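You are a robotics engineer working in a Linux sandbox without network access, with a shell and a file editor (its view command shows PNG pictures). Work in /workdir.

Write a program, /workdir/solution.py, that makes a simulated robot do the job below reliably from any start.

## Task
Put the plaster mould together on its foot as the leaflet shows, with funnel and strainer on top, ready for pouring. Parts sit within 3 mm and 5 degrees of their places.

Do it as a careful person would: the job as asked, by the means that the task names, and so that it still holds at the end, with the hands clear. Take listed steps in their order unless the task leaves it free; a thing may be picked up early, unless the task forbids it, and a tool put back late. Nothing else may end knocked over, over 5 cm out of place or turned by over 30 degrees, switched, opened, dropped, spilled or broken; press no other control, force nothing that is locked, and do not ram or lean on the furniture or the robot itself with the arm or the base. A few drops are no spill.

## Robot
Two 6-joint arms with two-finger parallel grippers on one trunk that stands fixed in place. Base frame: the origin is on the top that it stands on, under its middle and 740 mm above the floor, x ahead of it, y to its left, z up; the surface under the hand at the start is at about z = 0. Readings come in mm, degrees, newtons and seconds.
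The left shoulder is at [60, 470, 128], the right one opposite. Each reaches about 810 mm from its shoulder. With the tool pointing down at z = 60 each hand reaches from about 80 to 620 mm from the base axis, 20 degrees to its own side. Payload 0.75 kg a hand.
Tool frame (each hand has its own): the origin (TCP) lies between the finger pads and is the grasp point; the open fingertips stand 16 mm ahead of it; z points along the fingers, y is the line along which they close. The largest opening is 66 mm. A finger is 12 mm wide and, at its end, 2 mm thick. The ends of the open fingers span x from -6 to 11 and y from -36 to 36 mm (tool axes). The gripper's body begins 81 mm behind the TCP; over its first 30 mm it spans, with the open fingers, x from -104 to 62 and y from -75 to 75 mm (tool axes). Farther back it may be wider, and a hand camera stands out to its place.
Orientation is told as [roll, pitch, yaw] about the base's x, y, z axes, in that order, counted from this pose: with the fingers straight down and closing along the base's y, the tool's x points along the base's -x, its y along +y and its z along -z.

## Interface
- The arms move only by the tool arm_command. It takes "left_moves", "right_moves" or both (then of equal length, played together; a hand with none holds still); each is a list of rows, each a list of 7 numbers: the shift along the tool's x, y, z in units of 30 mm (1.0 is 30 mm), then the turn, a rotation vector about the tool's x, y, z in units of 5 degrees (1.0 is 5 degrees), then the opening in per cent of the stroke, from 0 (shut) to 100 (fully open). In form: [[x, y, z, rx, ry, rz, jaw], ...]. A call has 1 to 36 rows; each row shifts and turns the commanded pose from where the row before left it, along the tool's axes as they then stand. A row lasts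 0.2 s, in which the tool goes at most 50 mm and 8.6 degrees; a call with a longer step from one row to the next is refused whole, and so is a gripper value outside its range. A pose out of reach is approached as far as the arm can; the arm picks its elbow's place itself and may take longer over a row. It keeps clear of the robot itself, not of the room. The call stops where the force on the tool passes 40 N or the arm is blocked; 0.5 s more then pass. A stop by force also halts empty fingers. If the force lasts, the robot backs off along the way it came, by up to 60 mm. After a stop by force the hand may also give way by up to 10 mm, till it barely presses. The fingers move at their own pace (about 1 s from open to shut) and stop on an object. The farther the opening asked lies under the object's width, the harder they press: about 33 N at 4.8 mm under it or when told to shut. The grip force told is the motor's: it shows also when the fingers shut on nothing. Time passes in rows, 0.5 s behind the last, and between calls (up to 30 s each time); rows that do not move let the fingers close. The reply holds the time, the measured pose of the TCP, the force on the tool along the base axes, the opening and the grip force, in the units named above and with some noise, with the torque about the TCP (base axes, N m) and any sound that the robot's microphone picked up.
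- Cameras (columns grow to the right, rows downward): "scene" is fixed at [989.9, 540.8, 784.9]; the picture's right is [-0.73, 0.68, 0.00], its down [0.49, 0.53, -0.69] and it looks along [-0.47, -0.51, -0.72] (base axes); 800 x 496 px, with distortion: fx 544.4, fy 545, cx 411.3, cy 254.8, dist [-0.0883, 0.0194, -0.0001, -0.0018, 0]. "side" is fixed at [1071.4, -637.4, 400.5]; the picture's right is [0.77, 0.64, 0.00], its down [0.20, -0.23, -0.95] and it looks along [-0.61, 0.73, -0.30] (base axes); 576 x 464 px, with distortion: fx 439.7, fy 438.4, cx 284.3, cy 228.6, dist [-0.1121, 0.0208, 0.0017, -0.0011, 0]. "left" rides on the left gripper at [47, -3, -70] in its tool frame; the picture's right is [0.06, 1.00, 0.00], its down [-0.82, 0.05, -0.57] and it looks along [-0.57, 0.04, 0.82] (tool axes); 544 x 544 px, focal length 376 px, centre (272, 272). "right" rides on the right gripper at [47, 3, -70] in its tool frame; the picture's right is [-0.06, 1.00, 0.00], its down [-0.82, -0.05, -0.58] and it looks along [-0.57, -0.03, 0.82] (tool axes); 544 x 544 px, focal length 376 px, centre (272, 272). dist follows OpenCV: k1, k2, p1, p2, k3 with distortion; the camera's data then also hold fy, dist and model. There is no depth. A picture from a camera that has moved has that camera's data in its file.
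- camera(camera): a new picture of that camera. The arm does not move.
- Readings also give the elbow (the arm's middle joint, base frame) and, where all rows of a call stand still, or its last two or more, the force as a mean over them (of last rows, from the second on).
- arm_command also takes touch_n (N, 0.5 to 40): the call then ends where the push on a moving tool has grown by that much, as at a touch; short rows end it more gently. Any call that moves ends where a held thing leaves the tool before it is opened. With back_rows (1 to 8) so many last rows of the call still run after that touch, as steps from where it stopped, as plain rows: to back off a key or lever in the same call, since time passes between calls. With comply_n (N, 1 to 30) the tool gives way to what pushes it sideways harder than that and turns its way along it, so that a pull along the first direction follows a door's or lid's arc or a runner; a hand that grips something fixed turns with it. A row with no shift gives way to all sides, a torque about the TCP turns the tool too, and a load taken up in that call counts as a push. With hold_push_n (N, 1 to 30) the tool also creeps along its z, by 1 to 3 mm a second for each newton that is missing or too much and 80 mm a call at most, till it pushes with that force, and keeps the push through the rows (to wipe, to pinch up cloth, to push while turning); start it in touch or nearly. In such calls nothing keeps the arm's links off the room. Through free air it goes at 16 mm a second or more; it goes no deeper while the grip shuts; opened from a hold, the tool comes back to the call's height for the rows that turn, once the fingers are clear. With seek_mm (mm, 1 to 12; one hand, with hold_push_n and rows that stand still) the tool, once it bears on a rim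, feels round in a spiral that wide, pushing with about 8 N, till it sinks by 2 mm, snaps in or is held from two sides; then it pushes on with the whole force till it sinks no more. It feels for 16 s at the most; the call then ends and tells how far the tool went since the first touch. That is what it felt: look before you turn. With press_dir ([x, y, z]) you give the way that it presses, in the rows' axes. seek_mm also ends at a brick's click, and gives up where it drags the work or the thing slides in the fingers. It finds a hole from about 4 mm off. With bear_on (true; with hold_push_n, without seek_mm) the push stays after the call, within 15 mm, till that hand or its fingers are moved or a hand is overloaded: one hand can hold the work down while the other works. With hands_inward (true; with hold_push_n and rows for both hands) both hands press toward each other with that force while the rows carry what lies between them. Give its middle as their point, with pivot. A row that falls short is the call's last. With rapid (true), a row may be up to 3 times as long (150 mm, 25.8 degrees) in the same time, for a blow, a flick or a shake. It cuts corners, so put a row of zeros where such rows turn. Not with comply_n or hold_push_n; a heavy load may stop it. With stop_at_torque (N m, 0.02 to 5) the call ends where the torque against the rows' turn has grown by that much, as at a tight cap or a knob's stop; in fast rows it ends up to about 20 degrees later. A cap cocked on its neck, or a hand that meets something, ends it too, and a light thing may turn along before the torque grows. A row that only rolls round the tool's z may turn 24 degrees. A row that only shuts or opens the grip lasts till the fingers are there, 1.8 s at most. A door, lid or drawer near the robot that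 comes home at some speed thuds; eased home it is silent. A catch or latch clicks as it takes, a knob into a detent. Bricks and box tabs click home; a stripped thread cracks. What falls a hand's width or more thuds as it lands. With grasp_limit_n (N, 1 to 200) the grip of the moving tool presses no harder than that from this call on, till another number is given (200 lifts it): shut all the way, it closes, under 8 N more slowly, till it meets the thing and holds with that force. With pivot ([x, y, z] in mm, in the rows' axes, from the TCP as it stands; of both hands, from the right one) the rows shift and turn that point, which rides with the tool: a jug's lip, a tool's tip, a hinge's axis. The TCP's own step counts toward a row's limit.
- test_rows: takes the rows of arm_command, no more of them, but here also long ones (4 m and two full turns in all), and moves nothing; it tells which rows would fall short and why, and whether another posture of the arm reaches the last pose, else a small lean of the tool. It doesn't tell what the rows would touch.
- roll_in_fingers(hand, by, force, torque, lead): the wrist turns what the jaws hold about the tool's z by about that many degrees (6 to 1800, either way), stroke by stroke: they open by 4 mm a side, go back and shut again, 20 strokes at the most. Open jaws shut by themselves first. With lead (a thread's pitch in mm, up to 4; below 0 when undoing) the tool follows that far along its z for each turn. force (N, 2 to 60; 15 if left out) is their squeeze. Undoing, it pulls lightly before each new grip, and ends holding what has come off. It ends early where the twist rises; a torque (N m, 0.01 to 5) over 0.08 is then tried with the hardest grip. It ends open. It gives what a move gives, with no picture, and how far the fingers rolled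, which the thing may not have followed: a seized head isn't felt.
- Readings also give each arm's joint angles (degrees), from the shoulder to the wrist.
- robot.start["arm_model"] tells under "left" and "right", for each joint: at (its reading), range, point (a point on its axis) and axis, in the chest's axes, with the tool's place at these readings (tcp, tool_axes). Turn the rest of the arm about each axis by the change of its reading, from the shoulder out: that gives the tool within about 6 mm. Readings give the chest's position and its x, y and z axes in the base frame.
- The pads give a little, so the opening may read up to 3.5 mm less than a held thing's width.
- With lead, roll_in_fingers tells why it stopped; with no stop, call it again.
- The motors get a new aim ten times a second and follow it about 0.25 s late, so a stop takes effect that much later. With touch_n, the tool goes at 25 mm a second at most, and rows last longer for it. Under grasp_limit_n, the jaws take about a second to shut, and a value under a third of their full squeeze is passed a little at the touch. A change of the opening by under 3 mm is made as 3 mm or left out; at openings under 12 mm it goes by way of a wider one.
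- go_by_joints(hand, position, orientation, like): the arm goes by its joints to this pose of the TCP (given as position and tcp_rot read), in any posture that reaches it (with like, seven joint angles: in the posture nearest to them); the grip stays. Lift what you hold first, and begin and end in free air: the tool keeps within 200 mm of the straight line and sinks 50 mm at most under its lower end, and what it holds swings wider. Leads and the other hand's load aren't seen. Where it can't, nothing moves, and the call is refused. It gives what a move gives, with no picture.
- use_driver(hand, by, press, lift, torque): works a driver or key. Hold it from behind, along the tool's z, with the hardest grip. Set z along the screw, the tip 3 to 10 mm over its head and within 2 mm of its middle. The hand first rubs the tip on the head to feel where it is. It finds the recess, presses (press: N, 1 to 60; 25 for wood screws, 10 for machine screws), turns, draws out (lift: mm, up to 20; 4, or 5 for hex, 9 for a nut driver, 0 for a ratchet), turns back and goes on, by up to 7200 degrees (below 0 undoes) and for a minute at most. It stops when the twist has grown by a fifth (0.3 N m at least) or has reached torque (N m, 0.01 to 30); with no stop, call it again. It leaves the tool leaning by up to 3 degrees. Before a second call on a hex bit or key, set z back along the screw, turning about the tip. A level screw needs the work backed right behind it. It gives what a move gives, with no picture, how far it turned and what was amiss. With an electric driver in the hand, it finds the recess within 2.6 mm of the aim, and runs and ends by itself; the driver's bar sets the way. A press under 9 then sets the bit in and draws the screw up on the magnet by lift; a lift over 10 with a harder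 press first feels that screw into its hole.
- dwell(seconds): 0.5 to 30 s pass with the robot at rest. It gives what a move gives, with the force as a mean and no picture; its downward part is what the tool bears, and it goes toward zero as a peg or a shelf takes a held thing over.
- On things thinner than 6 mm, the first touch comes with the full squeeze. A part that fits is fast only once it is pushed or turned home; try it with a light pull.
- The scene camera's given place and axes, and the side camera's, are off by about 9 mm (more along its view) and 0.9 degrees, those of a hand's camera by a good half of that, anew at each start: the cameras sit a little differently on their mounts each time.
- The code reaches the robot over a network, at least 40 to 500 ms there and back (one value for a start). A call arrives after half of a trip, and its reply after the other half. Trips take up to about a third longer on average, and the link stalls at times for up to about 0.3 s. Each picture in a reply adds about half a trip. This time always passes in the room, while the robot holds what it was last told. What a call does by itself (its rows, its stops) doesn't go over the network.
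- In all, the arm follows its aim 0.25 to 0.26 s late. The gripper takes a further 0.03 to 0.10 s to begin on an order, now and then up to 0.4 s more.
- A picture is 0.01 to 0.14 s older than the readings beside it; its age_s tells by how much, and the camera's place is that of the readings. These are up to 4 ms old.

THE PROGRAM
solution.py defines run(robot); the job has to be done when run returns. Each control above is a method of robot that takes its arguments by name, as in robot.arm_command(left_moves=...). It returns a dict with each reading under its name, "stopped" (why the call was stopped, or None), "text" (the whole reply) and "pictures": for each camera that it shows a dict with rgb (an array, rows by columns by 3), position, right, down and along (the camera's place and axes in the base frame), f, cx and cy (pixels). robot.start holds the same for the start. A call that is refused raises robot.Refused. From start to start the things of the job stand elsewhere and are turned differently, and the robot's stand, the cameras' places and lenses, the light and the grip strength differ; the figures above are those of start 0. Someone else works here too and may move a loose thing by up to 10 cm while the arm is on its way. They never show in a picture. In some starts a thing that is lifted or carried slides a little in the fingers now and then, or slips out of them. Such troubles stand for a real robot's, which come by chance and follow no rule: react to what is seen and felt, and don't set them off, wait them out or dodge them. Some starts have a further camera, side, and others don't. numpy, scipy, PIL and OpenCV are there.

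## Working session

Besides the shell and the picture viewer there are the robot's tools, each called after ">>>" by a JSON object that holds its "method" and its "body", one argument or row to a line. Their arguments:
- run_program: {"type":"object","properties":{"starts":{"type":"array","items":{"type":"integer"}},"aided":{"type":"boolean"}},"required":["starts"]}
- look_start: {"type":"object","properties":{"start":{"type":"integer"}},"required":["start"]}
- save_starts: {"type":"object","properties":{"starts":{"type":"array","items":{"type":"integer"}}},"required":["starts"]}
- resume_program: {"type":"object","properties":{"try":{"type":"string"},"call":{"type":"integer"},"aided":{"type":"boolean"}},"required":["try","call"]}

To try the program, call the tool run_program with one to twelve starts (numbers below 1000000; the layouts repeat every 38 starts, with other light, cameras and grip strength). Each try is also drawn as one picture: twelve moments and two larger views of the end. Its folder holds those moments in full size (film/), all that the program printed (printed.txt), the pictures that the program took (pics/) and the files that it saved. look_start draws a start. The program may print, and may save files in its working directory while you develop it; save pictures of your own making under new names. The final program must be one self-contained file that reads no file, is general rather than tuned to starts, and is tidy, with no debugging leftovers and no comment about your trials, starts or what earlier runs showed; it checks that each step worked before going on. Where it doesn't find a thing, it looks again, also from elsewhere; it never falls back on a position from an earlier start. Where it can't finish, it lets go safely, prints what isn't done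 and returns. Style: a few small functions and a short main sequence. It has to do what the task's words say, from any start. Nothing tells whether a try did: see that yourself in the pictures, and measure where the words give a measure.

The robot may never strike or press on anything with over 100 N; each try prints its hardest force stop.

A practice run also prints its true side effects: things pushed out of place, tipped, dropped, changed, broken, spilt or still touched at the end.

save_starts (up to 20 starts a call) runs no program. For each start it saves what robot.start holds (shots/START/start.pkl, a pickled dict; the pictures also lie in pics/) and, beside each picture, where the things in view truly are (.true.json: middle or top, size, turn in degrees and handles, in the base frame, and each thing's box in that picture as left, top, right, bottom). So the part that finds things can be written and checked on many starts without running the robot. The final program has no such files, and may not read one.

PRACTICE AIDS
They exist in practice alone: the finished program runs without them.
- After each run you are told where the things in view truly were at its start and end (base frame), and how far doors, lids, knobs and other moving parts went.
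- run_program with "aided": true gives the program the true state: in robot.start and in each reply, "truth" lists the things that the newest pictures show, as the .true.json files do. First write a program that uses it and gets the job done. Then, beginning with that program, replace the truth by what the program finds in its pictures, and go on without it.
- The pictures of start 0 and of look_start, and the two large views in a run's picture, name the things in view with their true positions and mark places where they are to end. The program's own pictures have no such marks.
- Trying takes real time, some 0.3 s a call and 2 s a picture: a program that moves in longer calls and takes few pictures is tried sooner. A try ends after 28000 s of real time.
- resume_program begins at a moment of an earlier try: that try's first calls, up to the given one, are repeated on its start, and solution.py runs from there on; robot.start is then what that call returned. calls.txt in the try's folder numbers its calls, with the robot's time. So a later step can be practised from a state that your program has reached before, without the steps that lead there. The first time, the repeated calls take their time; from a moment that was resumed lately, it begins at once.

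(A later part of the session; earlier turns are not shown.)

View /workdir/v/m.png

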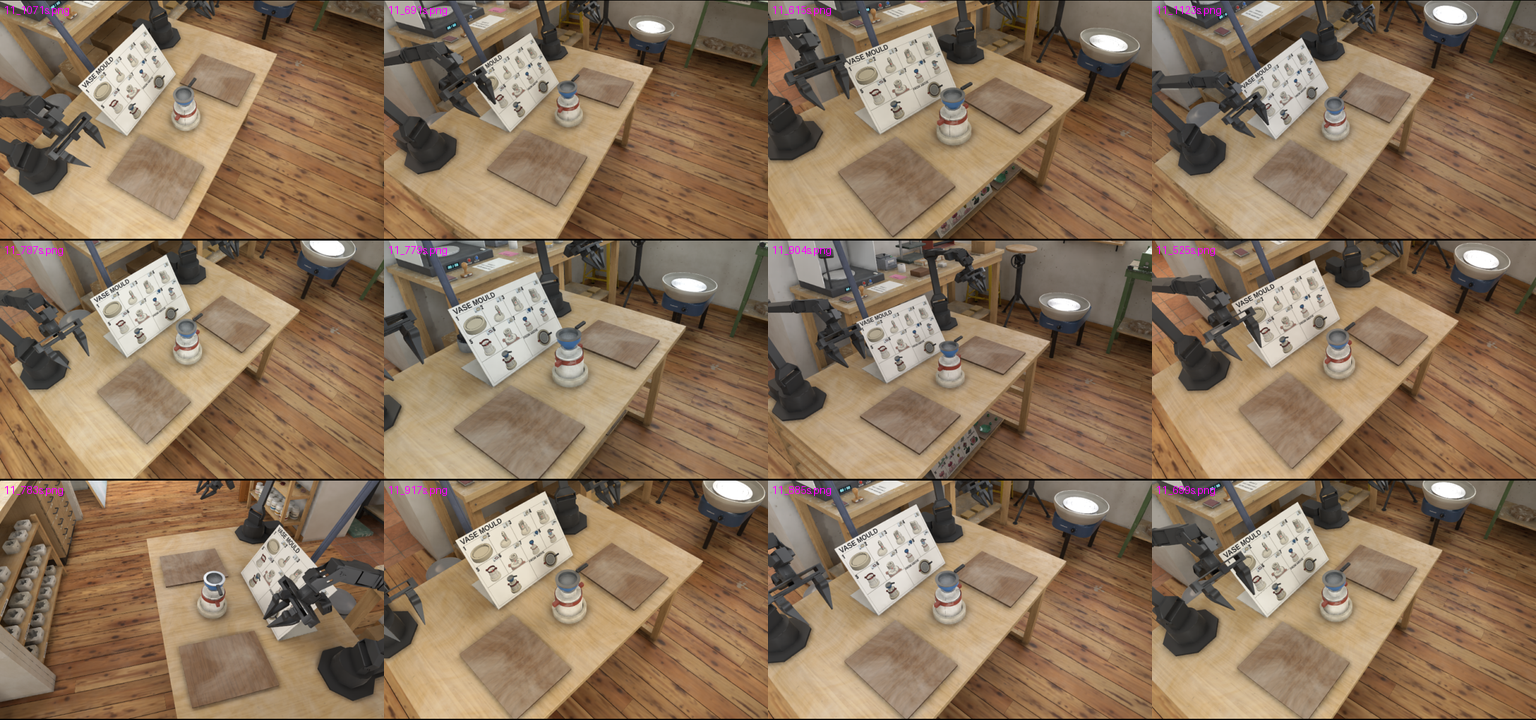

